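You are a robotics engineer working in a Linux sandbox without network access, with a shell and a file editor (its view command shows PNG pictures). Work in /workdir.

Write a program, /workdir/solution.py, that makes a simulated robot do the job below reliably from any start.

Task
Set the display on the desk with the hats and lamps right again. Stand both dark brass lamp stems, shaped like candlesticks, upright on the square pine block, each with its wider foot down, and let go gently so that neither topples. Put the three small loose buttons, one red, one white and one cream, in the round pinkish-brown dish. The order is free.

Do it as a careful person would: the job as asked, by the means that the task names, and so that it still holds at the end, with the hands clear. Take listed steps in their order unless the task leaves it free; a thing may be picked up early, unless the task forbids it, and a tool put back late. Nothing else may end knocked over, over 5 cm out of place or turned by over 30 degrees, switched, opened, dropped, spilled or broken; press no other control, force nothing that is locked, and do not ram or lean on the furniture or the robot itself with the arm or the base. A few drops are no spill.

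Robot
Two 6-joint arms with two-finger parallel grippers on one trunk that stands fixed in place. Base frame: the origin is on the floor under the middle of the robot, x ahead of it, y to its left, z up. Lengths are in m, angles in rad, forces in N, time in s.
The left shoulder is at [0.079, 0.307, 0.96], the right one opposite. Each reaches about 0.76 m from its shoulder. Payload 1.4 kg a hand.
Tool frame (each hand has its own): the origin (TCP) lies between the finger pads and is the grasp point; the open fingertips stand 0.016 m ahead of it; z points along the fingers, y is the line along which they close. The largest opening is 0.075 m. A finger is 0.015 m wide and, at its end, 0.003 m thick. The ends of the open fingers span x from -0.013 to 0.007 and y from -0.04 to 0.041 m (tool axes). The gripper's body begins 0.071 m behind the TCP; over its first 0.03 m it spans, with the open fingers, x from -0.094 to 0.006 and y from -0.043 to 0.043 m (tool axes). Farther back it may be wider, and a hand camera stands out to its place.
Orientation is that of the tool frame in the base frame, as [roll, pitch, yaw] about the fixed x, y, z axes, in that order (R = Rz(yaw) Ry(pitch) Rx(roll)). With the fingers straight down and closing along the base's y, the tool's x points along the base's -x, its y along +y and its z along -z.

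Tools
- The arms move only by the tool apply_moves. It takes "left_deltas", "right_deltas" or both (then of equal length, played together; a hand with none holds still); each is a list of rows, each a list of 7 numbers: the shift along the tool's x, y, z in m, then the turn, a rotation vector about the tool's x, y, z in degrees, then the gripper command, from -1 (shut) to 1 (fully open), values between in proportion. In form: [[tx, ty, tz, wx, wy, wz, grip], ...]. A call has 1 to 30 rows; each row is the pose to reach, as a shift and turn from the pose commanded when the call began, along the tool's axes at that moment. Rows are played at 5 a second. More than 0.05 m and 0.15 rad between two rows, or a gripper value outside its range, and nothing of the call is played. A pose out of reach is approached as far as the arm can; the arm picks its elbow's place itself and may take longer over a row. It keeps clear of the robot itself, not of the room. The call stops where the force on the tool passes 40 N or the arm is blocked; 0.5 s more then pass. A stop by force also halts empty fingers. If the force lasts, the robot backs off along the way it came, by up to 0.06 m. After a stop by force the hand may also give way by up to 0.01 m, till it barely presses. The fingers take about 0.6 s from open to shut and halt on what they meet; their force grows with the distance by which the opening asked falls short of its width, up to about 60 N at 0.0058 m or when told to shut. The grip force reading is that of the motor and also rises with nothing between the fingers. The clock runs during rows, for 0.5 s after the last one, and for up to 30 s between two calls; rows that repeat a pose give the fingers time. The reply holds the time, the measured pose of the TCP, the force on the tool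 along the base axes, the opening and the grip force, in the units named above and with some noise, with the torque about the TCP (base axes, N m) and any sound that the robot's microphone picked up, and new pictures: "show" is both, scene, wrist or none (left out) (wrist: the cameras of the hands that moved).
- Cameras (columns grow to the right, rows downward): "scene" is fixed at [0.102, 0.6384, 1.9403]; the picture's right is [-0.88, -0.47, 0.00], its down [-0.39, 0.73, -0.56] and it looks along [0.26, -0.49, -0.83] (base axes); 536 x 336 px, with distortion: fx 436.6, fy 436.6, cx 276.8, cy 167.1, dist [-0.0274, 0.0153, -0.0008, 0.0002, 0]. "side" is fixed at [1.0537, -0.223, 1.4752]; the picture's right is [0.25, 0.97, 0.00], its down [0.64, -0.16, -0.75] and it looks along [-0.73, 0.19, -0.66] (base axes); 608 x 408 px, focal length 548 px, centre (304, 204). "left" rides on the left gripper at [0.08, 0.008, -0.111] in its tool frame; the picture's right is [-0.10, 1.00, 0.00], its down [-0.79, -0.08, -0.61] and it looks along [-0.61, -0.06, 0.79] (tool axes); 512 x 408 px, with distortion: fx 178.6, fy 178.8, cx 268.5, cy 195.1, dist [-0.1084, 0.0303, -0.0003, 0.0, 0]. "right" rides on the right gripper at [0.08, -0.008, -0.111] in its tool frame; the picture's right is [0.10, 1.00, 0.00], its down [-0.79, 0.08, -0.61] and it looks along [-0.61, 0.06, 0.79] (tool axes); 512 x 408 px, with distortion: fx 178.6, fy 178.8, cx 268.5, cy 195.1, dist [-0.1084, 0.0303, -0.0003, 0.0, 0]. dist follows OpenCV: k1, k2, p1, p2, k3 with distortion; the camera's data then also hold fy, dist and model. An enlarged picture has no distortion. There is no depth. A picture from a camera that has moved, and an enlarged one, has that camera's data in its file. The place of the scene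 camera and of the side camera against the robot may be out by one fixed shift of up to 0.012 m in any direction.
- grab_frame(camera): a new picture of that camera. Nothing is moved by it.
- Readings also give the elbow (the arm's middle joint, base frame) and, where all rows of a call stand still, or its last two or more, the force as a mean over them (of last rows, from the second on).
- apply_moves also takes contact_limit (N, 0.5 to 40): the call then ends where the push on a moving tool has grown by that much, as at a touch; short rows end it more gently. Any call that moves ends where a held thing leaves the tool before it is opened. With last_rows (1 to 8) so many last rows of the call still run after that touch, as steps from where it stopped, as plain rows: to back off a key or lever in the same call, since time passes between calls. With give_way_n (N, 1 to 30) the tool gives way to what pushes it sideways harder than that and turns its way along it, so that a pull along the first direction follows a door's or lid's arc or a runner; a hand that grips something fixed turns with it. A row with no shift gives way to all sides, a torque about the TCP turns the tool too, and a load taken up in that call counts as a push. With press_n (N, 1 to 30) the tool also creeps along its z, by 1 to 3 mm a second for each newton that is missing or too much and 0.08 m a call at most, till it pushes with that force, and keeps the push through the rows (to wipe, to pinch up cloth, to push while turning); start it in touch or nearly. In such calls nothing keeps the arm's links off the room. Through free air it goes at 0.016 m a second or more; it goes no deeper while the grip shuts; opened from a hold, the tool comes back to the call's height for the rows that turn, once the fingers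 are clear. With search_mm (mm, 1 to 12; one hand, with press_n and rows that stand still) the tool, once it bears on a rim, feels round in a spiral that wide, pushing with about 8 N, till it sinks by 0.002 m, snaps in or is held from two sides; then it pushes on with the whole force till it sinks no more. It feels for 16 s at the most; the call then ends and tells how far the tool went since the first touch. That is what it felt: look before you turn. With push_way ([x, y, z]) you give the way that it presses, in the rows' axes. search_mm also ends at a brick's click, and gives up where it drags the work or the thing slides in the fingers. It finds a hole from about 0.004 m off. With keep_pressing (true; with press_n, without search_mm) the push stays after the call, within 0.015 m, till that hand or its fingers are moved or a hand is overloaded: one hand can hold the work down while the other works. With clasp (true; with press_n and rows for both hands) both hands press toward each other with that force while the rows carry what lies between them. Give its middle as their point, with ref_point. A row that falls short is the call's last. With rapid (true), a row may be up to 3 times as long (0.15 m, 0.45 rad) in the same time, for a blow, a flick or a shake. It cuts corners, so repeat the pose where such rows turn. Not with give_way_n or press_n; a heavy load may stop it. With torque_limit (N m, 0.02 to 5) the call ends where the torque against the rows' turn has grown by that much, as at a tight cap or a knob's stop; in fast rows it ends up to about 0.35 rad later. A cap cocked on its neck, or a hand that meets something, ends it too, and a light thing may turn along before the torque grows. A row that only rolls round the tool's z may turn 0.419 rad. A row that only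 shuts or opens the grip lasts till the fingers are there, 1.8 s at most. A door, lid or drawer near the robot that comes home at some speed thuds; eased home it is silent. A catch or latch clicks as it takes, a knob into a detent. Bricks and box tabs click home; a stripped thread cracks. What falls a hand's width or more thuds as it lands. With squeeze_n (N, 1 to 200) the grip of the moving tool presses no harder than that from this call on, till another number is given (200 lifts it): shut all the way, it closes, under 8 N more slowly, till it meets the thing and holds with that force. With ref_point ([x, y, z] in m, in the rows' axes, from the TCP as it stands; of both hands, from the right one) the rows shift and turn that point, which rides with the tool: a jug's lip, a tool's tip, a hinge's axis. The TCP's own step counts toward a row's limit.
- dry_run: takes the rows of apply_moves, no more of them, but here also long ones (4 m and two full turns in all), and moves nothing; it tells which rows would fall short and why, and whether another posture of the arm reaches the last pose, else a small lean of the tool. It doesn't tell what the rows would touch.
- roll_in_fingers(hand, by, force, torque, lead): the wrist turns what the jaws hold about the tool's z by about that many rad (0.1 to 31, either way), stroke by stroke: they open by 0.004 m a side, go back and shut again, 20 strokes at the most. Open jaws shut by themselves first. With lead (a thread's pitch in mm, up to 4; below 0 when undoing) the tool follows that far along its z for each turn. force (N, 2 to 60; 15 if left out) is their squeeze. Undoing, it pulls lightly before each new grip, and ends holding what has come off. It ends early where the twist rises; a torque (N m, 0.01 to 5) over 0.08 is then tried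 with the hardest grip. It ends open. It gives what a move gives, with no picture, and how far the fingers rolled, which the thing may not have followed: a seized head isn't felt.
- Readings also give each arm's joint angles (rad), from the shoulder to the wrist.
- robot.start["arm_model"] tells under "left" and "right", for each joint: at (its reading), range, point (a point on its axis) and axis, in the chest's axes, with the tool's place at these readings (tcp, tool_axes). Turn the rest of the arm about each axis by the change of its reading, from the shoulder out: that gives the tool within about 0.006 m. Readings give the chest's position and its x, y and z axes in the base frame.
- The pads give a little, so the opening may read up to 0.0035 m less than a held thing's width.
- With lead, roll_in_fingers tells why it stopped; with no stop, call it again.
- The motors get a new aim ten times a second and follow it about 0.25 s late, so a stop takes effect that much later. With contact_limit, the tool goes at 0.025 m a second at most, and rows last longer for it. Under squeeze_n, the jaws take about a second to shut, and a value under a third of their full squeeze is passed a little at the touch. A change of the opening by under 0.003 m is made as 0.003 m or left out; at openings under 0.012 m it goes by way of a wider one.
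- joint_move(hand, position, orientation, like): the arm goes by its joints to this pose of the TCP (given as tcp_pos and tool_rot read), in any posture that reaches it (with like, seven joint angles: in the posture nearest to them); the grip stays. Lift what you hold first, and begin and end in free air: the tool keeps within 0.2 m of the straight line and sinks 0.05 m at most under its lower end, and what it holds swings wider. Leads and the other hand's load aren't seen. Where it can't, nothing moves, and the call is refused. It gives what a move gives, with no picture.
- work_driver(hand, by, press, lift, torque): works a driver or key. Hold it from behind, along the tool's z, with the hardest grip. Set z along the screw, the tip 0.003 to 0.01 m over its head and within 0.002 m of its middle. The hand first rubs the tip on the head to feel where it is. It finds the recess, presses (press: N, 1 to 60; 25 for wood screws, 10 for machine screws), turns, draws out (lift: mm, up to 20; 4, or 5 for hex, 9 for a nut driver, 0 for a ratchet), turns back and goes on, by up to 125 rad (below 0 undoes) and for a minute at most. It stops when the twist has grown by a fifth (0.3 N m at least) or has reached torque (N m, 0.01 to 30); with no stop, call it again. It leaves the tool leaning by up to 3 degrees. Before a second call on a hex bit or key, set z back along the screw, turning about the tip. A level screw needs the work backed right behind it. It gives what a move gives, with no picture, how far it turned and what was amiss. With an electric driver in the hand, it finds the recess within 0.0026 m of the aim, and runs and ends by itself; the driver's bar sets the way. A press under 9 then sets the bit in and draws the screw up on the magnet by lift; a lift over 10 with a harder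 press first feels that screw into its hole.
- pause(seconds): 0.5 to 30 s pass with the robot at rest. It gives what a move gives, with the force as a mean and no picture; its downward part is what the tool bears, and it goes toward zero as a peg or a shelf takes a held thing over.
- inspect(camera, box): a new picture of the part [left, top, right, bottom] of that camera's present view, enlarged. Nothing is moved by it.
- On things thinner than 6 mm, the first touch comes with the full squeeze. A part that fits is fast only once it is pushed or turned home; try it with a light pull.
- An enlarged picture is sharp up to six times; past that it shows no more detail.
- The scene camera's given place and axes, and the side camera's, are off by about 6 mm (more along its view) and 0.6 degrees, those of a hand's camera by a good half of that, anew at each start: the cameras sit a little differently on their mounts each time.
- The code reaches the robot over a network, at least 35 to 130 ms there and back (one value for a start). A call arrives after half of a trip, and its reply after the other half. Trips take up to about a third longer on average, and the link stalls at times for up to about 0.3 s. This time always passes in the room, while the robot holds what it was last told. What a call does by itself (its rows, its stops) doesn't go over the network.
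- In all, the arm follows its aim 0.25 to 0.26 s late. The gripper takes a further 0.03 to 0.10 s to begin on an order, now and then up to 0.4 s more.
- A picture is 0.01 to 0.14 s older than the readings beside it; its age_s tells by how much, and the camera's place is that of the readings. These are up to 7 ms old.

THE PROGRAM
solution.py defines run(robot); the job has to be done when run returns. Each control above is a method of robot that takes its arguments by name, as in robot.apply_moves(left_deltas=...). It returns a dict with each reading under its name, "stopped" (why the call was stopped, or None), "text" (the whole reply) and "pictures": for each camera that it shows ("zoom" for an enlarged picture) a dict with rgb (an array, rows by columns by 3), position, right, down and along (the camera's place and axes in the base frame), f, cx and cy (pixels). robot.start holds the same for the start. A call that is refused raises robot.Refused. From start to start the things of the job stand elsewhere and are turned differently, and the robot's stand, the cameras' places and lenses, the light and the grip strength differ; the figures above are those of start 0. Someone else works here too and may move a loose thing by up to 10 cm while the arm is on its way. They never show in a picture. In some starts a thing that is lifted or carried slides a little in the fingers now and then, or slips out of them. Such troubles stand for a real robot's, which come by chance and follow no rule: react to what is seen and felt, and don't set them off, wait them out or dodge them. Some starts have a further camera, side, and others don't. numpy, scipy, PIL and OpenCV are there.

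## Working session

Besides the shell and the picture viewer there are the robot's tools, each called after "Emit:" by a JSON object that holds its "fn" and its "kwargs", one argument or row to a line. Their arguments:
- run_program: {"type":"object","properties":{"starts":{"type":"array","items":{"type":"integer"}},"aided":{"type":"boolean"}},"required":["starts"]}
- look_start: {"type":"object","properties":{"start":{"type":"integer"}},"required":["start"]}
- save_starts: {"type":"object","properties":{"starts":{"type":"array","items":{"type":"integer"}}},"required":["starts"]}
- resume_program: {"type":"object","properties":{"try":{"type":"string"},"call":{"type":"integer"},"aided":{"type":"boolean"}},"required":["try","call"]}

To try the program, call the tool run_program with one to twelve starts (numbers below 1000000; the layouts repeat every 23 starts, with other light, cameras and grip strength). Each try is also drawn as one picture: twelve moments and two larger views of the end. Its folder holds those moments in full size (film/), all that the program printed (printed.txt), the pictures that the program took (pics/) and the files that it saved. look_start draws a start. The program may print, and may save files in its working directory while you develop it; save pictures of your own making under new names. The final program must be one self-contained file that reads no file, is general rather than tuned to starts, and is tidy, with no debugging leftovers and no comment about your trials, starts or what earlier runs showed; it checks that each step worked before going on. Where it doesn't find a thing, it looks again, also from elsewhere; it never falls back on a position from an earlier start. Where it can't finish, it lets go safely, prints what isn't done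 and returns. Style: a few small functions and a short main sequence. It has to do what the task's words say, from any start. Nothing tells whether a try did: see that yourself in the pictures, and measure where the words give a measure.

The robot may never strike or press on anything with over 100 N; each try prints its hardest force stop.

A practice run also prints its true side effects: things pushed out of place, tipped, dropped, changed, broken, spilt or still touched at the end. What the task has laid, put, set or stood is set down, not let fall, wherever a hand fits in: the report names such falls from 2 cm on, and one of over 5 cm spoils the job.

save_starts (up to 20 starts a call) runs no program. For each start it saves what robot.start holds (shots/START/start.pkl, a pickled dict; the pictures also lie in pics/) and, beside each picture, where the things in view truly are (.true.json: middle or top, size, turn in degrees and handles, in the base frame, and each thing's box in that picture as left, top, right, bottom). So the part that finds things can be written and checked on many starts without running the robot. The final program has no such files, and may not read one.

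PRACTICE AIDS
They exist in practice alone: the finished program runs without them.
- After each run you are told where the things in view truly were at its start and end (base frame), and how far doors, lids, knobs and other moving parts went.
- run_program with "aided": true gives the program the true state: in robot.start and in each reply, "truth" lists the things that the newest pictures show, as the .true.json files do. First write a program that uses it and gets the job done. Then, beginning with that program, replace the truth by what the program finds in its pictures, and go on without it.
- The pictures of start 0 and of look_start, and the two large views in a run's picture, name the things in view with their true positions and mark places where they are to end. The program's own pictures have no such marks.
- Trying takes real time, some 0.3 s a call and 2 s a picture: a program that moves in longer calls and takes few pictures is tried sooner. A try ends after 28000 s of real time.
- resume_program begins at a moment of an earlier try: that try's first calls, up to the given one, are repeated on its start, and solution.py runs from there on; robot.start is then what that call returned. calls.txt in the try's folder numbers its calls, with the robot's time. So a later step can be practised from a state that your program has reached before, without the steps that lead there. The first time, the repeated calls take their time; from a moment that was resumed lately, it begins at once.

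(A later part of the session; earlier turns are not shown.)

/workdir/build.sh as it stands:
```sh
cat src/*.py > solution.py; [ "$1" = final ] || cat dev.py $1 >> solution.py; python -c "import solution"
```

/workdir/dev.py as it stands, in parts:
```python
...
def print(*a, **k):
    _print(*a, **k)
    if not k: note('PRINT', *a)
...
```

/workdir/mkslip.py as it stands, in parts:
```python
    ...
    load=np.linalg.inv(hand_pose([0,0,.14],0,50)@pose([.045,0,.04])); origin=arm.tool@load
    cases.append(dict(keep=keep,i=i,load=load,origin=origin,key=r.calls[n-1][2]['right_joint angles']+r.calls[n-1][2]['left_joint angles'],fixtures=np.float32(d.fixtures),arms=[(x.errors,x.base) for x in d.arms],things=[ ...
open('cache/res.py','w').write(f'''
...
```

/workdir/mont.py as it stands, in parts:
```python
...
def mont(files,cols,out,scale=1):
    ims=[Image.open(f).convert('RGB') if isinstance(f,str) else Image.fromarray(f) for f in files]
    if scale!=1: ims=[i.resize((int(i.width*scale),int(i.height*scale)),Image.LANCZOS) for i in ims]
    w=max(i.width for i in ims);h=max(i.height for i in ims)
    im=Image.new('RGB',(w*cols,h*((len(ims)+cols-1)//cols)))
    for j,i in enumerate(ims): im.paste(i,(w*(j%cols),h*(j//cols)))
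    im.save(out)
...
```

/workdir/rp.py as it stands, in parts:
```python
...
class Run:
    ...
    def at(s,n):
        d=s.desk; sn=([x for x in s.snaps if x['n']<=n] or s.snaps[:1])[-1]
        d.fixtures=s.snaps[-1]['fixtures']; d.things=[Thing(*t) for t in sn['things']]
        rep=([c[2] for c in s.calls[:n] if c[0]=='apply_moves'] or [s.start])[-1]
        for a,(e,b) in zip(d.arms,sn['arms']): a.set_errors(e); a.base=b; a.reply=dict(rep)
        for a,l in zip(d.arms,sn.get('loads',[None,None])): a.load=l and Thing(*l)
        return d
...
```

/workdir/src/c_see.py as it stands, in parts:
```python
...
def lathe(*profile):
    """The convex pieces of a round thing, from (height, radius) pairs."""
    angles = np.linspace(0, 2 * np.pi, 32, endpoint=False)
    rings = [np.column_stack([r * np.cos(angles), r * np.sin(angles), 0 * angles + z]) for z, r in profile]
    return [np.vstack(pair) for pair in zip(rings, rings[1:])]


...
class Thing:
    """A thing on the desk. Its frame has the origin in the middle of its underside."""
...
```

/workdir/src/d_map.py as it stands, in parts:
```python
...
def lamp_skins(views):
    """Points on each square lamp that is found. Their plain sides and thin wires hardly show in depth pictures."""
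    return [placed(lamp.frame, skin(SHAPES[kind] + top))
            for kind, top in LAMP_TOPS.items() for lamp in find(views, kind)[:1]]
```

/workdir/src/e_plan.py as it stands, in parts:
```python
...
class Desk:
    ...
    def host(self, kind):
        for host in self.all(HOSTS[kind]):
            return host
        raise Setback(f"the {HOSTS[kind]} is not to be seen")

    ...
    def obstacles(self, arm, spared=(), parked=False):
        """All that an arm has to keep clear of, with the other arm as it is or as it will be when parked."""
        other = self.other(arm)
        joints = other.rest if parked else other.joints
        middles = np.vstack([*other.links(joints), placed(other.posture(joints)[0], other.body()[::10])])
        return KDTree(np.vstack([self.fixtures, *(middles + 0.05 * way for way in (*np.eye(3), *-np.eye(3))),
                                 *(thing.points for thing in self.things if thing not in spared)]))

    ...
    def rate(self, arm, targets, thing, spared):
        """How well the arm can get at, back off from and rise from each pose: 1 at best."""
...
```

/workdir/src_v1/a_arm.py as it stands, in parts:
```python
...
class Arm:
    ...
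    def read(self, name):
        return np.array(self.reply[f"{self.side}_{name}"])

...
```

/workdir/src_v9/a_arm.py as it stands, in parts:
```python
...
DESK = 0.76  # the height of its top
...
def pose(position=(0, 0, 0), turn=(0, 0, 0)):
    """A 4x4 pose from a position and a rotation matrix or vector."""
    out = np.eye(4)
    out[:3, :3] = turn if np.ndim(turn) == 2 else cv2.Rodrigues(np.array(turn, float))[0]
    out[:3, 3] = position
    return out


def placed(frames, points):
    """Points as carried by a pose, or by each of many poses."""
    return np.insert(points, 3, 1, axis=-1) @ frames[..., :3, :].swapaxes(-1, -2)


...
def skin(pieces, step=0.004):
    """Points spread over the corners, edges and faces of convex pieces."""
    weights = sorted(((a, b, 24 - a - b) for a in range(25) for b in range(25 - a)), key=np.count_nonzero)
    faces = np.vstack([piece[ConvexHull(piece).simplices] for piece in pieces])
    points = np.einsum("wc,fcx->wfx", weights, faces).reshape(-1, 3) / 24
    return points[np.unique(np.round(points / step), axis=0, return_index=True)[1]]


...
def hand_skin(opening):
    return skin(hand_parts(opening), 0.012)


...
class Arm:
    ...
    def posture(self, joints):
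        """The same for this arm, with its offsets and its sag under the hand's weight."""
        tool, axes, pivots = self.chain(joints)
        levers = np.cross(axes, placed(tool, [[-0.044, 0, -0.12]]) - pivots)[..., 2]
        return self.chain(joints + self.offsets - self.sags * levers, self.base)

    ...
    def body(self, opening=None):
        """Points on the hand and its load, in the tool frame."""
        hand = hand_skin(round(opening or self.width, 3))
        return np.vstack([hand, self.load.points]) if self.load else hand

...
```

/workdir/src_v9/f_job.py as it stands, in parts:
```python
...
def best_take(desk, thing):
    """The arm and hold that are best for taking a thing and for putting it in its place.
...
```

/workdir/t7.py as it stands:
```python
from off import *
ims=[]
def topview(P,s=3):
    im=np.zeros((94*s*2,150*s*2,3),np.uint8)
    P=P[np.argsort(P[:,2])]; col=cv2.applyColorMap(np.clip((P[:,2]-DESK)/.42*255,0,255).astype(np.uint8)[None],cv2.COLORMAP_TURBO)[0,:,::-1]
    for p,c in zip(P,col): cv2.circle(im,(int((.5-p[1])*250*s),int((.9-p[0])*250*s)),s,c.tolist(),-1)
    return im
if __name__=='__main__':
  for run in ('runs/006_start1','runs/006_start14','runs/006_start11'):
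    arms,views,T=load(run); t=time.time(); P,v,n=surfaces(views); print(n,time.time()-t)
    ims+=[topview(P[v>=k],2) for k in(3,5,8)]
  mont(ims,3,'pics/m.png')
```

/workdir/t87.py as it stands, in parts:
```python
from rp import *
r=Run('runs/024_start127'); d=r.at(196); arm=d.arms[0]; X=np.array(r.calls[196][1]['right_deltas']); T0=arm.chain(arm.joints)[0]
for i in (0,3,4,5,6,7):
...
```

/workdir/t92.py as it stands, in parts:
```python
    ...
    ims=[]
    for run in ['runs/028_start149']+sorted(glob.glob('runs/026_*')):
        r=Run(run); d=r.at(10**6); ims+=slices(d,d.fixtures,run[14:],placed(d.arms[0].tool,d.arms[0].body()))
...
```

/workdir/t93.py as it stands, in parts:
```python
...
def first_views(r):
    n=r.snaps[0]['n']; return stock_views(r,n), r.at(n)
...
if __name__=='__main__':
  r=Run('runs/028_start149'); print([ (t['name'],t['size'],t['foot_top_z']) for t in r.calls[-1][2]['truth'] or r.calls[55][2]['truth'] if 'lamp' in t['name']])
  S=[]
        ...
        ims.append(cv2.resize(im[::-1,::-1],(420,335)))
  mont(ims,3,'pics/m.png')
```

```bash
cd /workdir; cat > t97.py <<'E'
# buttons along the stone lamp's near right face: can they be taken?
from t93 import *
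for run in sys.argv[1:]:
    r=Run(run); V,d=first_views(r); LS=lamp_skins(V); c=LS[0][LS[0][:,2]<.9][:,:2].mean(0); d=r.at(10**6); n=len(d.fixtures); d.fixtures=np.vstack([d.fixtures,*LS]); base=[t for t in d.things if t.kind!='button']; out=[]
    for gapmm,s in((7,.035),(7,-.02),(15,.035),(15,-.02),(25,.035),(25,-.02),(40,0)):
        p=c+(.069+gapmm/1000)*np.array([-.707,-.707])+s*np.array([-.707,.707]); b=Thing('button',pose([*p,DESK])); d.things=base+[b]
        if np.linalg.norm(p-d.host('button').frame[:2,3])<.065: continue
        try:
            arm,hold=best_take(d,b); T=b.frame@hold; B=arm.body(b.opening); ob=d.obstacles(arm,[b],True); dd,ii=ob.query(placed(T,B)); k=(dd*(1+2*np.exp(-np.linalg.norm(B-[0,0,.016],axis=1)/.04))).argmin()
            x=f"{d.rate(arm,T[None],b,[b])[0]:.2f}{arm.side[0]}{ht(T)} {dd[k]*1000:.0f}mm at {(B[k]*1000).round()} {'stereo' if ii[k]<n else 'lamp' if ii[k]<len(d.fixtures) else 'thing'}"
        except Setback: x='NONE'
        print(run[14:],gapmm,s,x,flush=True)
E
(OMP_NUM_THREADS=1 timeout 560 python t97.py runs/025_start134 runs/026_start139 > cache/a.txt 2>&1 &  OMP_NUM_THREADS=1 timeout 560 python t97.py runs/026_start138 runs/026_start141 > cache/b.txt 2>&1; wait); cat cache/a.txt cache/b.txt
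```

```text
134 7 0.035 0.09r(33, 37) 3mm at [-94.   8. -71.] lamp
134 7 -0.02 NONE
134 15 0.035 0.23r(42, 37) 3mm at [  7.  33. -18.] thing
134 15 -0.02 0.07r(42, 37) 3mm at [-90.  45. -58.] lamp
134 25 0.035 0.38r(51, 37) 5mm at [  7.  19. -18.] thing
134 25 -0.02 0.37r(33, 37) 7mm at [-90.  45. -58.] lamp
134 40 0 0.47r(18, 37) 6mm at [  7.  33. -18.] thing
139 7 0.035 0.10r(-87, -30) 2mm at [-17. -33. -18.] thing
139 7 -0.02 NONE
139 15 0.035 0.38r(-81, -20) 5mm at [  7.  33. -18.] lamp
139 15 -0.02 0.28r(48, 37) 5mm at [-87. -19. -55.] lamp
139 25 0.035 0.32r(-75, -20) 4mm at [-29. -31. -12.] thing
139 25 -0.02 0.70r(48, 37) 15mm at [-90. -35. -58.] lamp
139 40 0 0.55r(42, 30) 7mm at [  7.  33. -18.] thing
138 7 0.035 0.05r(30, 37) 2mm at [-94.   8. -71.] lamp
138 7 -0.02 NONE
138 15 0.035 0.30r(39, 37) 4mm at [  7.  33. -18.] thing
138 15 -0.02 0.23r(45, 37) 5mm at [-90.  45. -58.] lamp
138 25 0.035 0.20r(60, 37) 5mm at [-90. -45. -58.] lamp
138 25 -0.02 0.68r(45, 37) 14mm at [-90.  45. -58.] lamp
138 40 0 0.53r(36, 30) 7mm at [  7.  33. -18.] thing
141 7 0.035 0.12r(-99, -35) 2mm at [ 7. 19. 16.] lamp
141 7 -0.02 NONE
141 15 0.035 0.14r(-90, -20) 4mm at [  78.   19. -113.] lamp
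141 15 -0.02 0.25r(45, 37) 5mm at [-90.  45. -58.] lamp
141 25 0.035 0.45r(45, 37) 7mm at [ 7. 19. -7.] thing
141 25 -0.02 0.68r(45, 37) 15mm at [-90.  45. -58.] lamp
141 40 0 0.59r(42, 30) 7mm at [  7.  19. -18.] thing
```

```bash
cd /workdir && cat > t98.py <<'E'
from rp import *
ims=[]
H=skin(lathe((0.02,0.08),(0.08,0.072),(0.12,0.052),(0.148,0.015)),.008); H=H[H[:,2]>.03]
for run in sorted(glob.glob('runs/026_*'))+['runs/028_start149']:
    r=Run(run); d=r.at(10**6); c=d.host('stem').frame[:2,3]+[.223,-.294]; P=H+[*c,DESK]; tree=KDTree(P); F=d.fixtures; near=1
    for name,k,rep in r.calls:
        if name=='apply_moves' and 'right_deltas' in k: a=d.arms[0]; near=min(near,tree.query(placed(a.posture(np.array(rep['right_joint angles']))[0],hand_skin(round(rep['right_grip_width'],2))))[0].min())
    print(run[14:],f'nearest {near*1000:.0f}',end=' | ')
    for z,R in((.80,.078),(.84,.072),(.88,.052)):
        im=np.zeros((140,140,3),np.uint8); px=lambda P:np.int32((c-P[:,:2])[:,::-1]*500+70)
        for p in px(F[abs(F[:,2]-z)<.007]): cv2.circle(im,tuple(p),2,(200,200,200),-1)
        cv2.circle(im,(70,70),int(R*500),(0,255,0)); cv2.putText(im,f'{run[14:]} {z}',(2,12),0,.4,(255,255,0)); ims.append(im)
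print([t['size'] for t in r.start['truth'] if 'black' in t['name']]); mont(ims,6,'pics/m.png')
E
OMP_NUM_THREADS=1 python t98.py
```

```text
138 nearest 21 | 139 nearest 8 | 140 nearest 24 | 141 nearest 15 | 142 nearest 35 | 143 nearest 21 | 150 nearest 21 | 152 nearest 26 | 157 nearest 44 | 149 nearest 215 | [[0.2, 0.2, 0.15]]
```

View /workdir/pics/m.png

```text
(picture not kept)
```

```bash
cd /workdir && rm -rf src_v10 && cp -r src src_v10 && sh build.sh final && cp solution.py solution_v10.txt; awk 'length>120' solution.py; diff solution_v9.txt solution.py | grep '^>' 
```

```text
> def square(*profile):
>     """The one convex piece of a square thing, from (height, half width) pairs."""
>     return [np.array([(x * half, y * half, z) for x in (-1, 1) for y in (-1, 1) for z, half in profile])]
> 
> 
>     "block": square((0.001, 0.0645), (0.034, 0.0645)),
>     "stone lamp": square((0, 0.058), (0.238, 0.042)),
>     "white lamp": square((0, 0.029), (0.248, 0.028)),
> }
> LAMP_TOPS = {
>     "stone lamp": lathe((0.238, 0.035), (0.39, 0.012)),  # a socket and a bulb
>     "white lamp": lathe((0.24, 0.082), (0.36, 0.06)),  # a wire shade
>     return {"button": red > 1.6, "stem": yellow > 0.2, "dish": bright > 3.5 and red > 0.15}.get(kind, True)
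>     """A thing on the desk. Its frame has the origin in the middle of its underside."""
>     if kind in ("block", *LAMP_TOPS):
>     count = 20 if kind in LAMP_TOPS else 5 if lying else 5 * COUNTS[kind] + 2
>     frames = guesses(views, kind, pose(height * UP) @ rests, count)
> def lamp_skins(views):
>     """Points on each square lamp that is found. Their plain sides and thin wires hardly show in depth pictures."""
>     return [placed(lamp.frame, skin(SHAPES[kind] + top))
>             for kind, top in LAMP_TOPS.items() for lamp in find(views, kind)[:1]]
>             lamps = lamp_skins(views)
>             if len(self.things) == sum(COUNTS.values()) and len(lamps) == len(LAMP_TOPS):
>         self.fixtures = np.vstack([fixtures(views, self.things), *lamps])
```

Emit:
{"fn": "run_program", "kwargs": {
  "starts": [158,159,160,161,162,164,170,172,173,175,180]
}}

```text
start 158: the program ran to its end; ended at 702 s after 289 calls; force stops 0; side effects: none; picture: runs/029_start158/film.png
truly, at the start (base frame, m): tarnished brass stem middle [0.571, 0.139, 0.832], turned 134.0 degrees; pine lamp plinth middle [0.456, -0.004, 0.777], turned -135.0 degrees; tarnished brass stem middle [0.429, -0.243, 0.832], turned 83.0 degrees; red button middle [0.57, -0.167, 0.762], turned -172.0 degrees; pin dish middle [0.49, -0.132, 0.772], turned -135.0 degrees; white button middle [0.538, -0.353, 0.762], turned 166.0 degrees; cream button middle [0.502, -0.297, 0.762], turned -137.0 degrees; needle book middle [0.368, -0.127, 0.767], turned -125.0 degrees; sketch pad middle [0.346, -0.643, 0.959], turned -127.0 degrees; black felt cloche middle [0.679, -0.297, 0.835], turned -135.0 degrees; candle bulb middle [0.653, -0.074, 1.107], turned -135.0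 degrees; tapered stone lamp middle [0.653, -0.074, 0.912], turned -135.0 degrees
truly, at the end (base frame, m): tarnished brass stem middle [0.497, -0.005, 0.867], turned 150.0 degrees; pine lamp plinth middle [0.456, -0.004, 0.777], turned -135.0 degrees; tarnished brass stem middle [0.422, 0.002, 0.867], turned 98.0 degrees; red button middle [0.506, -0.131, 0.766], turned 132.0 degrees; pin dish middle [0.49, -0.132, 0.772], turned -135.0 degrees; white button middle [0.485, -0.144, 0.766], turned 13.0 degrees; cream button middle [0.483, -0.118, 0.766], turned -13.0 degrees; needle book middle [0.368, -0.127, 0.767], turned -125.0 degrees; sketch pad middle [0.346, -0.643, 0.959], turned -127.0 degrees; black felt cloche middle [0.679, -0.297, 0.835], turned -135.0 degrees; candle bulb middle [0.653, -0.074, 1.107], turned -135.0 degrees; tapered stone lamp middle [0.653, -0.074, 0.912], turned -135.0 degrees
truly, parts that move: desk drawer three slides from 0 (shut) to 287 (open) mm: 0 at the start, 0 to 0 on the way, 0 at the end
Looking again: the stem did not come down in its place
Looking again: the button is not seen where it was

start 159: the program ran to its end; ended at 495 s after 236 calls; force stops 0; side effects: none; picture: runs/029_start159/film.png
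truly, at the start (base frame, m): tarnished brass stem middle [0.595, 0.151, 0.832], turned 92.0 degrees; pine lamp plinth middle [0.514, 0.056, 0.777], turned 54.0 degrees; tarnished brass stem middle [0.417, -0.245, 0.832], turned -127.0 degrees; red button middle [0.545, -0.239, 0.762], turned 170.0 degrees; pin dish middle [0.49, -0.132, 0.772], turned -135.0 degrees; white button middle [0.58, -0.212, 0.762], turned -153.0 degrees; cream button middle [0.472, -0.272, 0.762], turned 17.0 degrees; needle book middle [0.368, -0.127, 0.767], turned -125.0 degrees; sketch pad middle [0.347, -0.643, 0.959], turned -127.0 degrees; black felt cloche middle [0.679, -0.297, 0.835], turned -135.0 degrees; candle bulb middle [0.653, -0.073, 1.107], turned -135.0 degrees; tapered stone lamp middle [0.653, -0.073, 0.912], turned -135.0 degrees
truly, at the end (base frame, m): tarnished brass stem middle [0.549, 0.061, 0.867], turned 46.0 degrees; pine lamp plinth middle [0.514, 0.056, 0.777], turned 54.0 degrees; tarnished brass stem middle [0.478, 0.053, 0.867], turned -84.0 degrees; red button middle [0.484, -0.12, 0.766], turned -166.0 degrees; pin dish middle [0.49, -0.132, 0.772], turned -135.0 degrees; white button middle [0.502, -0.134, 0.766], turned 165.0 degrees; cream button middle [0.484, -0.141, 0.769], turned 34.0 degrees; needle book middle [0.368, -0.127, 0.767], turned -125.0 degrees; sketch pad middle [0.347, -0.643, 0.959], turned -127.0 degrees; black felt cloche middle [0.679, -0.297, 0.835], turned -135.0 degrees; candle bulb middle [0.653, -0.073, 1.107], turned -135.0 degrees; tapered stone lamp middle [0.653, -0.073, 0.912], turned -135.0 degrees
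truly, parts that move: desk drawer three slides from 0 (shut) to 287 (open) mm: 0 at the start, 0 to 0 on the way, 0 at the end; desk drawer two slides from 0 (shut) to 287 (open) mm: 0 at the start, 0 to 0 on the way, 0 at the end
Looking again: stopped in row 6 (left hand): the held thing left the tool; the commanded pose is now the measured one

start 160: the program ran to its end; ended at 463 s after 189 calls; force stops 0; side effects: none; picture: runs/029_start160/film.png
truly, at the start (base frame, m): tarnished brass stem middle [0.563, 0.19, 0.832], turned 122.0 degrees; pine lamp plinth middle [0.456, 0.067, 0.777], turned -135.0 degrees; tarnished brass stem middle [0.443, -0.163, 0.832], turned 147.0 degrees; red button middle [0.52, -0.144, 0.762], turned -112.0 degrees; pin dish middle [0.49, -0.062, 0.772], turned -135.0 degrees; white button middle [0.465, -0.229, 0.762], turned -55.0 degrees; cream button middle [0.542, -0.27, 0.762], turned -153.0 degrees; needle book middle [0.368, -0.057, 0.767], turned -125.0 degrees; sketch pad middle [0.346, -0.573, 0.959], turned -127.0 degrees; black felt cloche middle [0.679, -0.226, 0.835], turned -135.0 degrees; candle bulb middle [0.653, -0.003, 1.107], turned -135.0 degrees; tapered stone lamp middle [0.653, -0.003, 0.912], turned -135.0 degrees
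truly, at the end (base frame, m): tarnished brass stem middle [0.496, 0.066, 0.867], turned 110.0 degrees; pine lamp plinth middle [0.456, 0.067, 0.777], turned -135.0 degrees; tarnished brass stem middle [0.422, 0.071, 0.867], turned 164.0 degrees; red button middle [0.505, -0.062, 0.766], turned -16.0 degrees; pin dish middle [0.49, -0.062, 0.772], turned -135.0 degrees; white button middle [0.488, -0.048, 0.766], turned -49.0 degrees; cream button middle [0.484, -0.07, 0.766], turned -174.0 degrees; needle book middle [0.368, -0.057, 0.767], turned -125.0 degrees; sketch pad middle [0.346, -0.573, 0.959], turned -127.0 degrees; black felt cloche middle [0.679, -0.226, 0.835], turned -135.0 degrees; candle bulb middle [0.653, -0.003, 1.107], turned -135.0 degrees; tapered stone lamp middle [0.653, -0.003, 0.912], turned -135.0 degrees
truly, parts that move: desk drawer three slides from 0 (shut) to 287 (open) mm: 0 at the start, 0 to 0 on the way, 0 at the end

start 161: the program ran to its end; ended at 539 s after 243 calls; force stops 0; side effects: none; picture: runs/029_start161/film.png
truly, at the start (base frame, m): tarnished brass stem middle [0.59, 0.149, 0.832], turned -65.0 degrees; pine lamp plinth middle [0.491, 0.032, 0.777], turned -135.0 degrees; tarnished brass stem middle [0.466, -0.209, 0.832], turned -136.0 degrees; red button middle [0.53, -0.218, 0.762], turned -161.0 degrees; pin dish middle [0.525, -0.097, 0.772], turned -135.0 degrees; white button middle [0.598, -0.197, 0.762], turned -165.0 degrees; cream button middle [0.564, -0.331, 0.762], turned -92.0 degrees; needle book middle [0.403, -0.092, 0.767], turned -125.0 degrees; candle bulb middle [0.689, -0.038, 1.107], turned -135.0 degrees; sketch pad middle [0.382, -0.608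, 0.959], turned -127.0 degrees
truly, at the end (base frame, m): tarnished brass stem middle [0.53, 0.031, 0.867], turned -85.0 degrees; pine lamp plinth middle [0.491, 0.032, 0.777], turned -135.0 degrees; tarnished brass stem middle [0.455, 0.035, 0.867], turned -83.0 degrees; red button middle [0.539, -0.094, 0.766], turned -122.0 degrees; pin dish middle [0.525, -0.097, 0.772], turned -135.0 degrees; white button middle [0.518, -0.086, 0.766], turned -99.0 degrees; cream button middle [0.526, -0.106, 0.77], turned -149.0 degrees; needle book middle [0.403, -0.092, 0.767], turned -125.0 degrees; candle bulb middle [0.689, -0.038, 1.107], turned -135.0 degrees; tapered stone lamp middle [0.689, -0.038, 0.912], turned -135.0 degrees
truly, parts that move: desk drawer three slides from 0 (shut) to 287 (open) mm: 0 at the start, 0 to 0 on the way, 0 at the end; desk drawer two slides from 0 (shut) to 287 (open) mm: 0 at the start, 0 to 0 on the way, 0 at the end
Looking again: the button is not seen where it was
Looking again: the button is not seen where it was

start 162: the program ran to its end; ended at 516 s after 241 calls; force stops 0; side effects: none; picture: runs/029_start162/film.png
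truly, at the start (base frame, m): tarnished brass stem middle [0.487, 0.121, 0.832], turned 134.0 degrees; pine lamp plinth middle [0.421, 0.032, 0.777], turned -135.0 degrees; tarnished brass stem middle [0.383, -0.181, 0.832], turned 127.0 degrees; red button middle [0.564, -0.161, 0.762], turned 81.0 degrees; pin dish middle [0.455, -0.097, 0.772], turned -135.0 degrees; white button middle [0.508, -0.199, 0.762], turned -26.0 degrees; cream button middle [0.486, -0.322, 0.762], turned -74.0 degrees; needle book middle [0.332, -0.092, 0.767], turned -125.0 degrees; black felt cloche middle [0.643, -0.262, 0.835], turned -135.0 degrees; candle bulb middle [0.618, -0.038, 1.107], turned -135.0 degrees; tapered stone lamp middle [0.618, -0.038, 0.912], turned -135.0 degrees; sketch pad middle [0.311, -0.608, 0.959], turned -127.0 degrees; bare shade frame middle [0.705, 0.238, 1.061], turned -135.0 degrees; yellow cloth roll middle [0.668, -0.477, 1.125], turned -135.0 degrees
truly, at the end (base frame, m): tarnished brass stem middle [0.461, 0.032, 0.867], turned 145.0 degrees; pine lamp plinth middle [0.421, 0.032, 0.777], turned -135.0 degrees; tarnished brass stem middle [0.386, 0.032, 0.867], turned 117.0 degrees; red button middle [0.444, -0.087, 0.766], turned 155.0 degrees; pin dish middle [0.454, -0.097, 0.772], turned -135.0 degrees; white button middle [0.463, -0.1, 0.766], turned -2.0 degrees; cream button middle [0.444, -0.108, 0.769], turned -78.0 degrees; needle book middle [0.332, -0.092, 0.767], turned -125.0 degrees; black felt cloche middle [0.643, -0.262, 0.835], turned -135.0 degrees; candle bulb middle [0.618, -0.038, 1.107], turned -135.0 degrees; tapered stone lamp middle [0.618, -0.038, 0.912], turned -135.0 degrees; sketch pad middle [0.311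, -0.608, 0.959], turned -127.0 degrees
truly, parts that move: desk drawer three slides from 0 (shut) to 287 (open) mm: 0 at the start, 0 to 0 on the way, 0 at the end
Looking again: stopped in row 6 (left hand): the held thing left the tool; the commanded pose is now the measured one

start 164: the program ran to its end; ended at 416 s after 186 calls; force stops 0; side effects: none; picture: runs/029_start164/film.png
truly, at the start (base frame, m): tarnished brass stem middle [0.562, 0.142, 0.832], turned 121.0 degrees; pine lamp plinth middle [0.456, -0.004, 0.777], turned -135.0 degrees; tarnished brass stem middle [0.441, -0.246, 0.832], turned 111.0 degrees; red button middle [0.503, -0.276, 0.762], turned -32.0 degrees; pin dish middle [0.49, -0.132, 0.772], turned -135.0 degrees; white button middle [0.519, -0.331, 0.762], turned 34.0 degrees; cream button middle [0.565, -0.185, 0.762], turned 45.0 degrees; needle book middle [0.368, -0.127, 0.767], turned -125.0 degrees; candle bulb middle [0.653, -0.074, 1.107], turned -135.0 degrees; tapered stone lamp middle [0.653, -0.074, 0.912], turned -135.0 degrees
truly, at the end (base frame, m): tarnished brass stem middle [0.494, -0.004, 0.867], turned 103.0 degrees; pine lamp plinth middle [0.456, -0.004, 0.777], turned -135.0 degrees; tarnished brass stem middle [0.421, -0.001, 0.867], turned 172.0 degrees; red button middle [0.482, -0.12, 0.766], turned 49.0 degrees; pin dish middle [0.488, -0.132, 0.772], turned -134.0 degrees; white button middle [0.485, -0.145, 0.766], turned -118.0 degrees; cream button middle [0.503, -0.132, 0.766], turned 21.0 degrees; needle book middle [0.368, -0.127, 0.767], turned -125.0 degrees; candle bulb middle [0.653, -0.074, 1.107], turned -135.0 degrees; tapered stone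 lamp middle [0.653, -0.074, 0.912], turned -135.0 degrees; black felt cloche middle [0.679, -0.297, 0.835], turned -135.0 degrees
truly, parts that move: desk drawer three slides from 0 (shut) to 287 (open) mm: 0 at the start, 0 to 0 on the way, 0 at the end; desk drawer two slides from 0 (shut) to 287 (open) mm: 0 at the start, 0 to 0 on the way, 0 at the end

start 170: the program ran to its end; ended at 438 s after 181 calls; force stops 0; side effects: none; picture: runs/029_start170/film.png
truly, at the start (base frame, m): tarnished brass stem middle [0.629, 0.161, 0.832], turned -103.0 degrees; pine lamp plinth middle [0.491, 0.032, 0.777], turned -135.0 degrees; tarnished brass stem middle [0.463, -0.176, 0.832], turned -108.0 degrees; red button middle [0.548, -0.224, 0.762], turned 39.0 degrees; pin dish middle [0.525, -0.097, 0.772], turned -135.0 degrees; white button middle [0.6, -0.129, 0.762], turned 154.0 degrees; cream button middle [0.576, -0.176, 0.762], turned -152.0 degrees; needle book middle [0.403, -0.092, 0.767], turned -125.0 degrees; sketch pad middle [0.382, -0.608, 0.959], turned -127.0 degrees; black felt cloche middle [0.714, -0.262, 0.835], turned -135.0 degrees; candle bulb middle [0.689, -0.038, 1.107], turned -135.0 degrees; tapered stone lamp middle [0.689, -0.038, 0.912], turned -135.0 degrees
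truly, at the end (base frame, m): tarnished brass stem middle [0.53, 0.028, 0.867], turned -122.0 degrees; pine lamp plinth middle [0.491, 0.032, 0.777], turned -135.0 degrees; tarnished brass stem middle [0.453, 0.034, 0.867], turned -100.0 degrees; red button middle [0.519, -0.111, 0.766], turned 87.0 degrees; pin dish middle [0.525, -0.097, 0.772], turned -135.0 degrees; white button middle [0.538, -0.098, 0.766], turned 89.0 degrees; cream button middle [0.518, -0.087, 0.766], turned -71.0 degrees; needle book middle [0.403, -0.092, 0.767], turned -125.0 degrees; sketch pad middle [0.382, -0.608, 0.959], turned -127.0 degrees; black felt cloche middle [0.714, -0.262, 0.835], turned -135.0 degrees; candle bulb middle [0.689, -0.038, 1.107], turned -135.0 degrees; tapered stone lamp middle [0.689, -0.038, 0.912], turned -135.0 degrees
truly, parts that move: desk drawer three slides from 0 (shut) to 287 (open) mm: 0 at the start, 0 to 0 on the way, 0 at the end

start 172: the program ran to its end; ended at 564 s after 243 calls; force stops 0; side effects: none; picture: runs/029_start172/film.png
truly, at the start (base frame, m): tarnished brass stem middle [0.67, -0.013, 0.832], turned -47.0 degrees; pine lamp plinth middle [0.456, -0.074, 0.777], turned -135.0 degrees; tarnished brass stem middle [0.426, -0.325, 0.832], turned 145.0 degrees; red button middle [0.564, -0.276, 0.762], turned 49.0 degrees; pin dish middle [0.49, -0.203, 0.772], turned -135.0 degrees; white button middle [0.523, -0.425, 0.762], turned 103.0 degrees; cream button middle [0.541, -0.317, 0.762], turned -63.0 degrees; needle book middle [0.368, -0.198, 0.767], turned -125.0 degrees; candle bulb middle [0.653, -0.144, 1.107], turned -135.0 degrees; tapered stone lamp middle [0.653, -0.144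, 0.912], turned -135.0 degrees; sketch pad middle [0.346, -0.714, 0.959], turned -127.0 degrees; black felt cloche middle [0.679, -0.368, 0.835], turned -135.0 degrees
truly, at the end (base frame, m): tarnished brass stem middle [0.497, -0.078, 0.867], turned -61.0 degrees; pine lamp plinth middle [0.456, -0.074, 0.777], turned -135.0 degrees; tarnished brass stem middle [0.422, -0.073, 0.867], turned -176.0 degrees; red button middle [0.502, -0.208, 0.766], turned 24.0 degrees; pin dish middle [0.49, -0.203, 0.772], turned -135.0 degrees; white button middle [0.481, -0.216, 0.769], turned -19.0 degrees; cream button middle [0.482, -0.197, 0.766], turned -6.0 degrees; needle book middle [0.368, -0.198, 0.767], turned -125.0 degrees; candle bulb middle [0.653, -0.144, 1.107], turned -135.0 degrees; tapered stone lamp middle [0.653, -0.144, 0.912], turned -135.0 degrees; sketch pad middle [0.346, -0.714, 0.959], turned -127.0 degrees; black felt cloche middle [0.679, -0.368, 0.835], turned -135.0 degrees
truly, parts that move: desk drawer three slides from 0 (shut) to 287 (open) mm: 0 at the start, 0 to 0 on the way, 0 at the end
Looking again: stopped in row 8 (left hand): the held thing left the tool; the commanded pose is now the measured one

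start 173: the program ran to its end; ended at 439 s after 198 calls; force stops 0; side effects: none; picture: runs/029_start173/film.png
truly, at the start (base frame, m): tarnished brass stem middle [0.581, 0.146, 0.832], turned -80.0 degrees; pine lamp plinth middle [0.421, 0.032, 0.777], turned -135.0 degrees; tarnished brass stem middle [0.395, -0.173, 0.832], turned 4.0 degrees; red button middle [0.427, -0.249, 0.762], turned -126.0 degrees; pin dish middle [0.455, -0.097, 0.772], turned -135.0 degrees; white button middle [0.456, -0.285, 0.762], turned 180.0 degrees; cream button middle [0.54, -0.167, 0.762], turned 166.0 degrees; needle book middle [0.332, -0.092, 0.767], turned -125.0 degrees; sketch pad middle [0.311, -0.608, 0.959], turned -127.0 degrees; black felt cloche middle [0.643, -0.262, 0.835], turned -135.0 degrees; candle bulb middle [0.618, -0.038, 1.107], turned -135.0 degrees; tapered stone lamp middle [0.618, -0.038, 0.912], turned -135.0 degrees; yellow cloth roll middle [0.668, -0.477, 1.125], turned -135.0 degrees; bare shade frame middle [0.705, 0.238, 1.061], turned -135.0 degrees
truly, at the end (base frame, m): tarnished brass stem middle [0.459, 0.028, 0.867], turned -120.0 degrees; pine lamp plinth middle [0.421, 0.032, 0.777], turned -135.0 degrees; tarnished brass stem middle [0.383, 0.036, 0.867], turned -1.0 degrees; red button middle [0.449, -0.086, 0.766], turned -114.0 degrees; pin dish middle [0.455, -0.097, 0.772], turned -135.0 degrees; white button middle [0.45, -0.111, 0.769], turned 99.0 degrees; cream button middle [0.466, -0.1, 0.766], turned 171.0 degrees; needle book middle [0.332, -0.092, 0.767], turned -125.0 degrees; candle bulb middle [0.618, -0.038, 1.107], turned -135.0 degrees; tapered stone lamp middle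 [0.618, -0.038, 0.912], turned -135.0 degrees; black felt cloche middle [0.643, -0.262, 0.835], turned -135.0 degrees
truly, parts that move: desk drawer three slides from 0 (shut) to 287 (open) mm: 0 at the start, 0 to 0 on the way, 0 at the end; desk drawer two slides from 0 (shut) to 287 (open) mm: 0 at the start, 0 to 0 on the way, 0 at the end
Looking again: there is no room to take the button

start 175: the program ran to its end; ended at 526 s after 194 calls; force stops 0; side effects: none; picture: runs/029_start175/film.png
truly, at the start (base frame, m): tarnished brass stem middle [0.654, 0.172, 0.832], turned 6.0 degrees; pine lamp plinth middle [0.527, 0.138, 0.777], turned -135.0 degrees; tarnished brass stem middle [0.513, -0.124, 0.832], turned 59.0 degrees; red button middle [0.61, -0.109, 0.762], turned -114.0 degrees; pin dish middle [0.561, 0.009, 0.772], turned -135.0 degrees; white button middle [0.557, -0.151, 0.762], turned 40.0 degrees; cream button middle [0.6, -0.229, 0.762], turned -100.0 degrees; needle book middle [0.438, 0.014, 0.767], turned -125.0 degrees; sketch pad middle [0.417, -0.502, 0.959], turned -127.0 degrees
truly, at the end (base frame, m): tarnished brass stem middle [0.567, 0.137, 0.867], turned 30.0 degrees; pine lamp plinth middle [0.527, 0.138, 0.777], turned -135.0 degrees; tarnished brass stem middle [0.495, 0.139, 0.867], turned 114.0 degrees; red button middle [0.569, 0.004, 0.766], turned -82.0 degrees; pin dish middle [0.561, 0.009, 0.772], turned -135.0 degrees; white button middle [0.554, 0.022, 0.766], turned -53.0 degrees; cream button middle [0.551, -0.002, 0.769], turned -150.0 degrees; needle book middle [0.438, 0.014, 0.767], turned -125.0 degrees; sketch pad middle [0.417, -0.502, 0.959], turned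 -127.0 degrees
truly, parts that move: desk drawer three slides from 0 (shut) to 287 (open) mm: 0 at the start, 0 to 0 on the way, 0 at the end

start 180: the program ran to its end; ended at 500 s after 210 calls; force stops 0; side effects: none; picture: runs/029_start180/film.png
truly, at the start (base frame, m): tarnished brass stem middle [0.679, 0.211, 0.832], turned -154.0 degrees; pine lamp plinth middle [0.527, 0.067, 0.777], turned -135.0 degrees; tarnished brass stem middle [0.489, -0.132, 0.832], turned -131.0 degrees; red button middle [0.642, -0.095, 0.762], turned 65.0 degrees; pin dish middle [0.561, -0.061, 0.772], turned -135.0 degrees; white button middle [0.545, -0.163, 0.762], turned -34.0 degrees; cream button middle [0.568, -0.262, 0.762], turned 33.0 degrees; needle book middle [0.438, -0.056, 0.767], turned -125.0 degrees; sketch pad middle [0.417, -0.573, 0.959], turned -127.0 degrees
truly, at the end (base frame, m): tarnished brass stem middle [0.493, 0.064, 0.867], turned 175.0 degrees; pine lamp plinth middle [0.527, 0.067, 0.777], turned -135.0 degrees; tarnished brass stem middle [0.565, 0.069, 0.867], turned -117.0 degrees; red button middle [0.568, -0.065, 0.766], turned 83.0 degrees; pin dish middle [0.561, -0.061, 0.772], turned -135.0 degrees; white button middle [0.554, -0.052, 0.769], turned 69.0 degrees; cream button middle [0.554, -0.073, 0.771], turned -35.0 degrees; needle book middle [0.438, -0.056, 0.767], turned -125.0 degrees; sketch pad middle [0.417, -0.573, 0.959], turned -127.0 degrees
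truly, parts that move: desk drawer three slides from 0 (shut) to 287 (open) mm: 0 at the start, 0 to 0 on the way, 0 at the end; desk drawer two slides from 0 (shut) to 287 (open) mm: 0 at the start, 0 to 0 on the way, 0 at the end
```

```bash
cd /workdir && cmp solution.py solution_v10.txt && echo same && python3 -c "import ast;ast.parse(open('solution.py').read());print('parses')" && wc -l solution.py && grep -nE "open\(|truth|pickle|imwrite|\.save\(" solution.py; ls runs | tail -12
```

```text
same
parses
1067 solution.py
028_start149
029_start158
029_start159
029_start160
029_start161
029_start162
029_start164
029_start170
029_start172
029_start173
029_start175
029_start180
```

View /workdir/runs/029_start158/film.png

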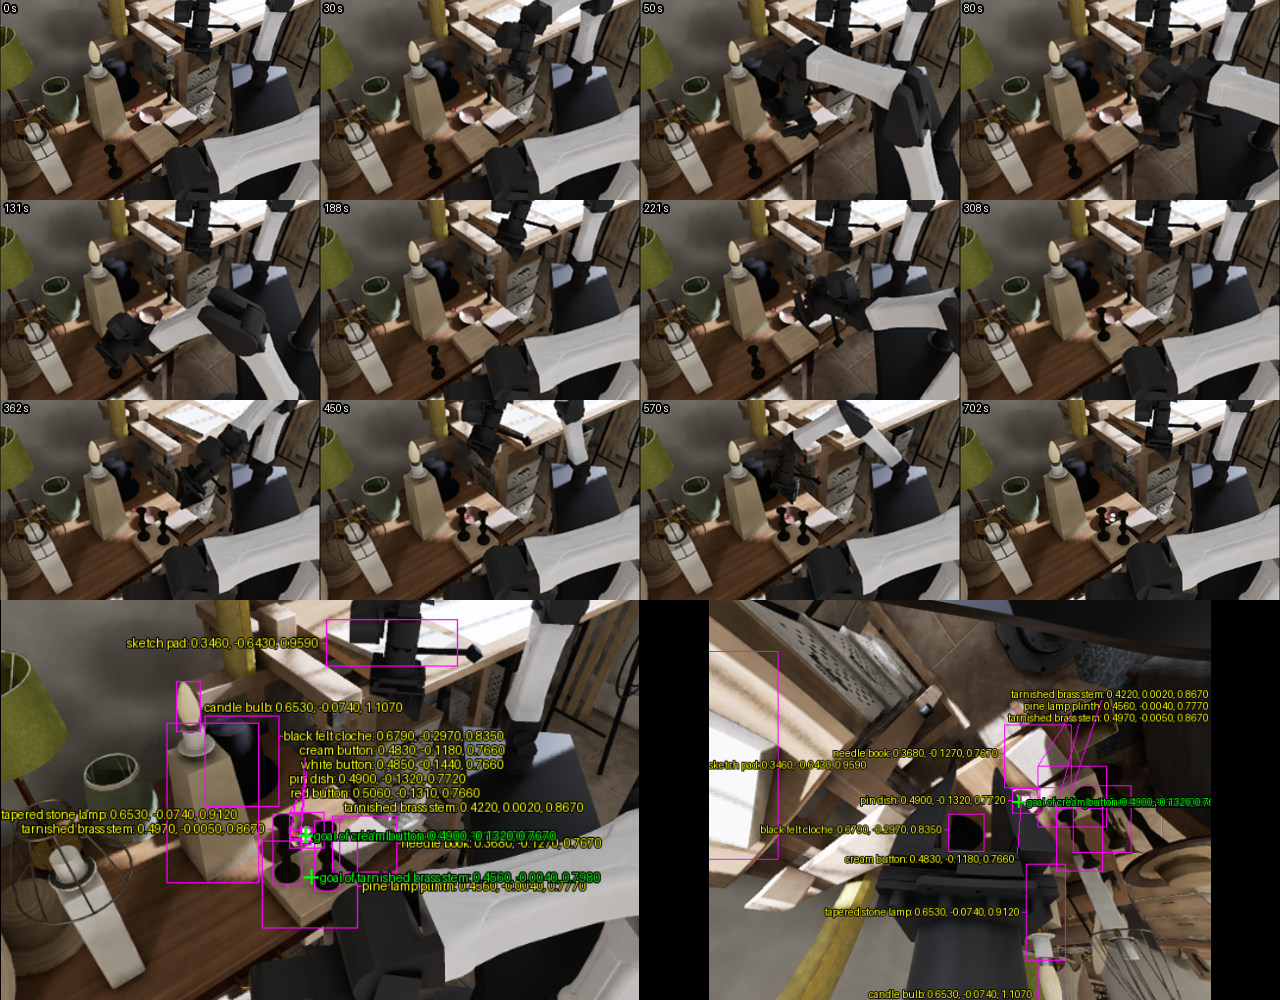

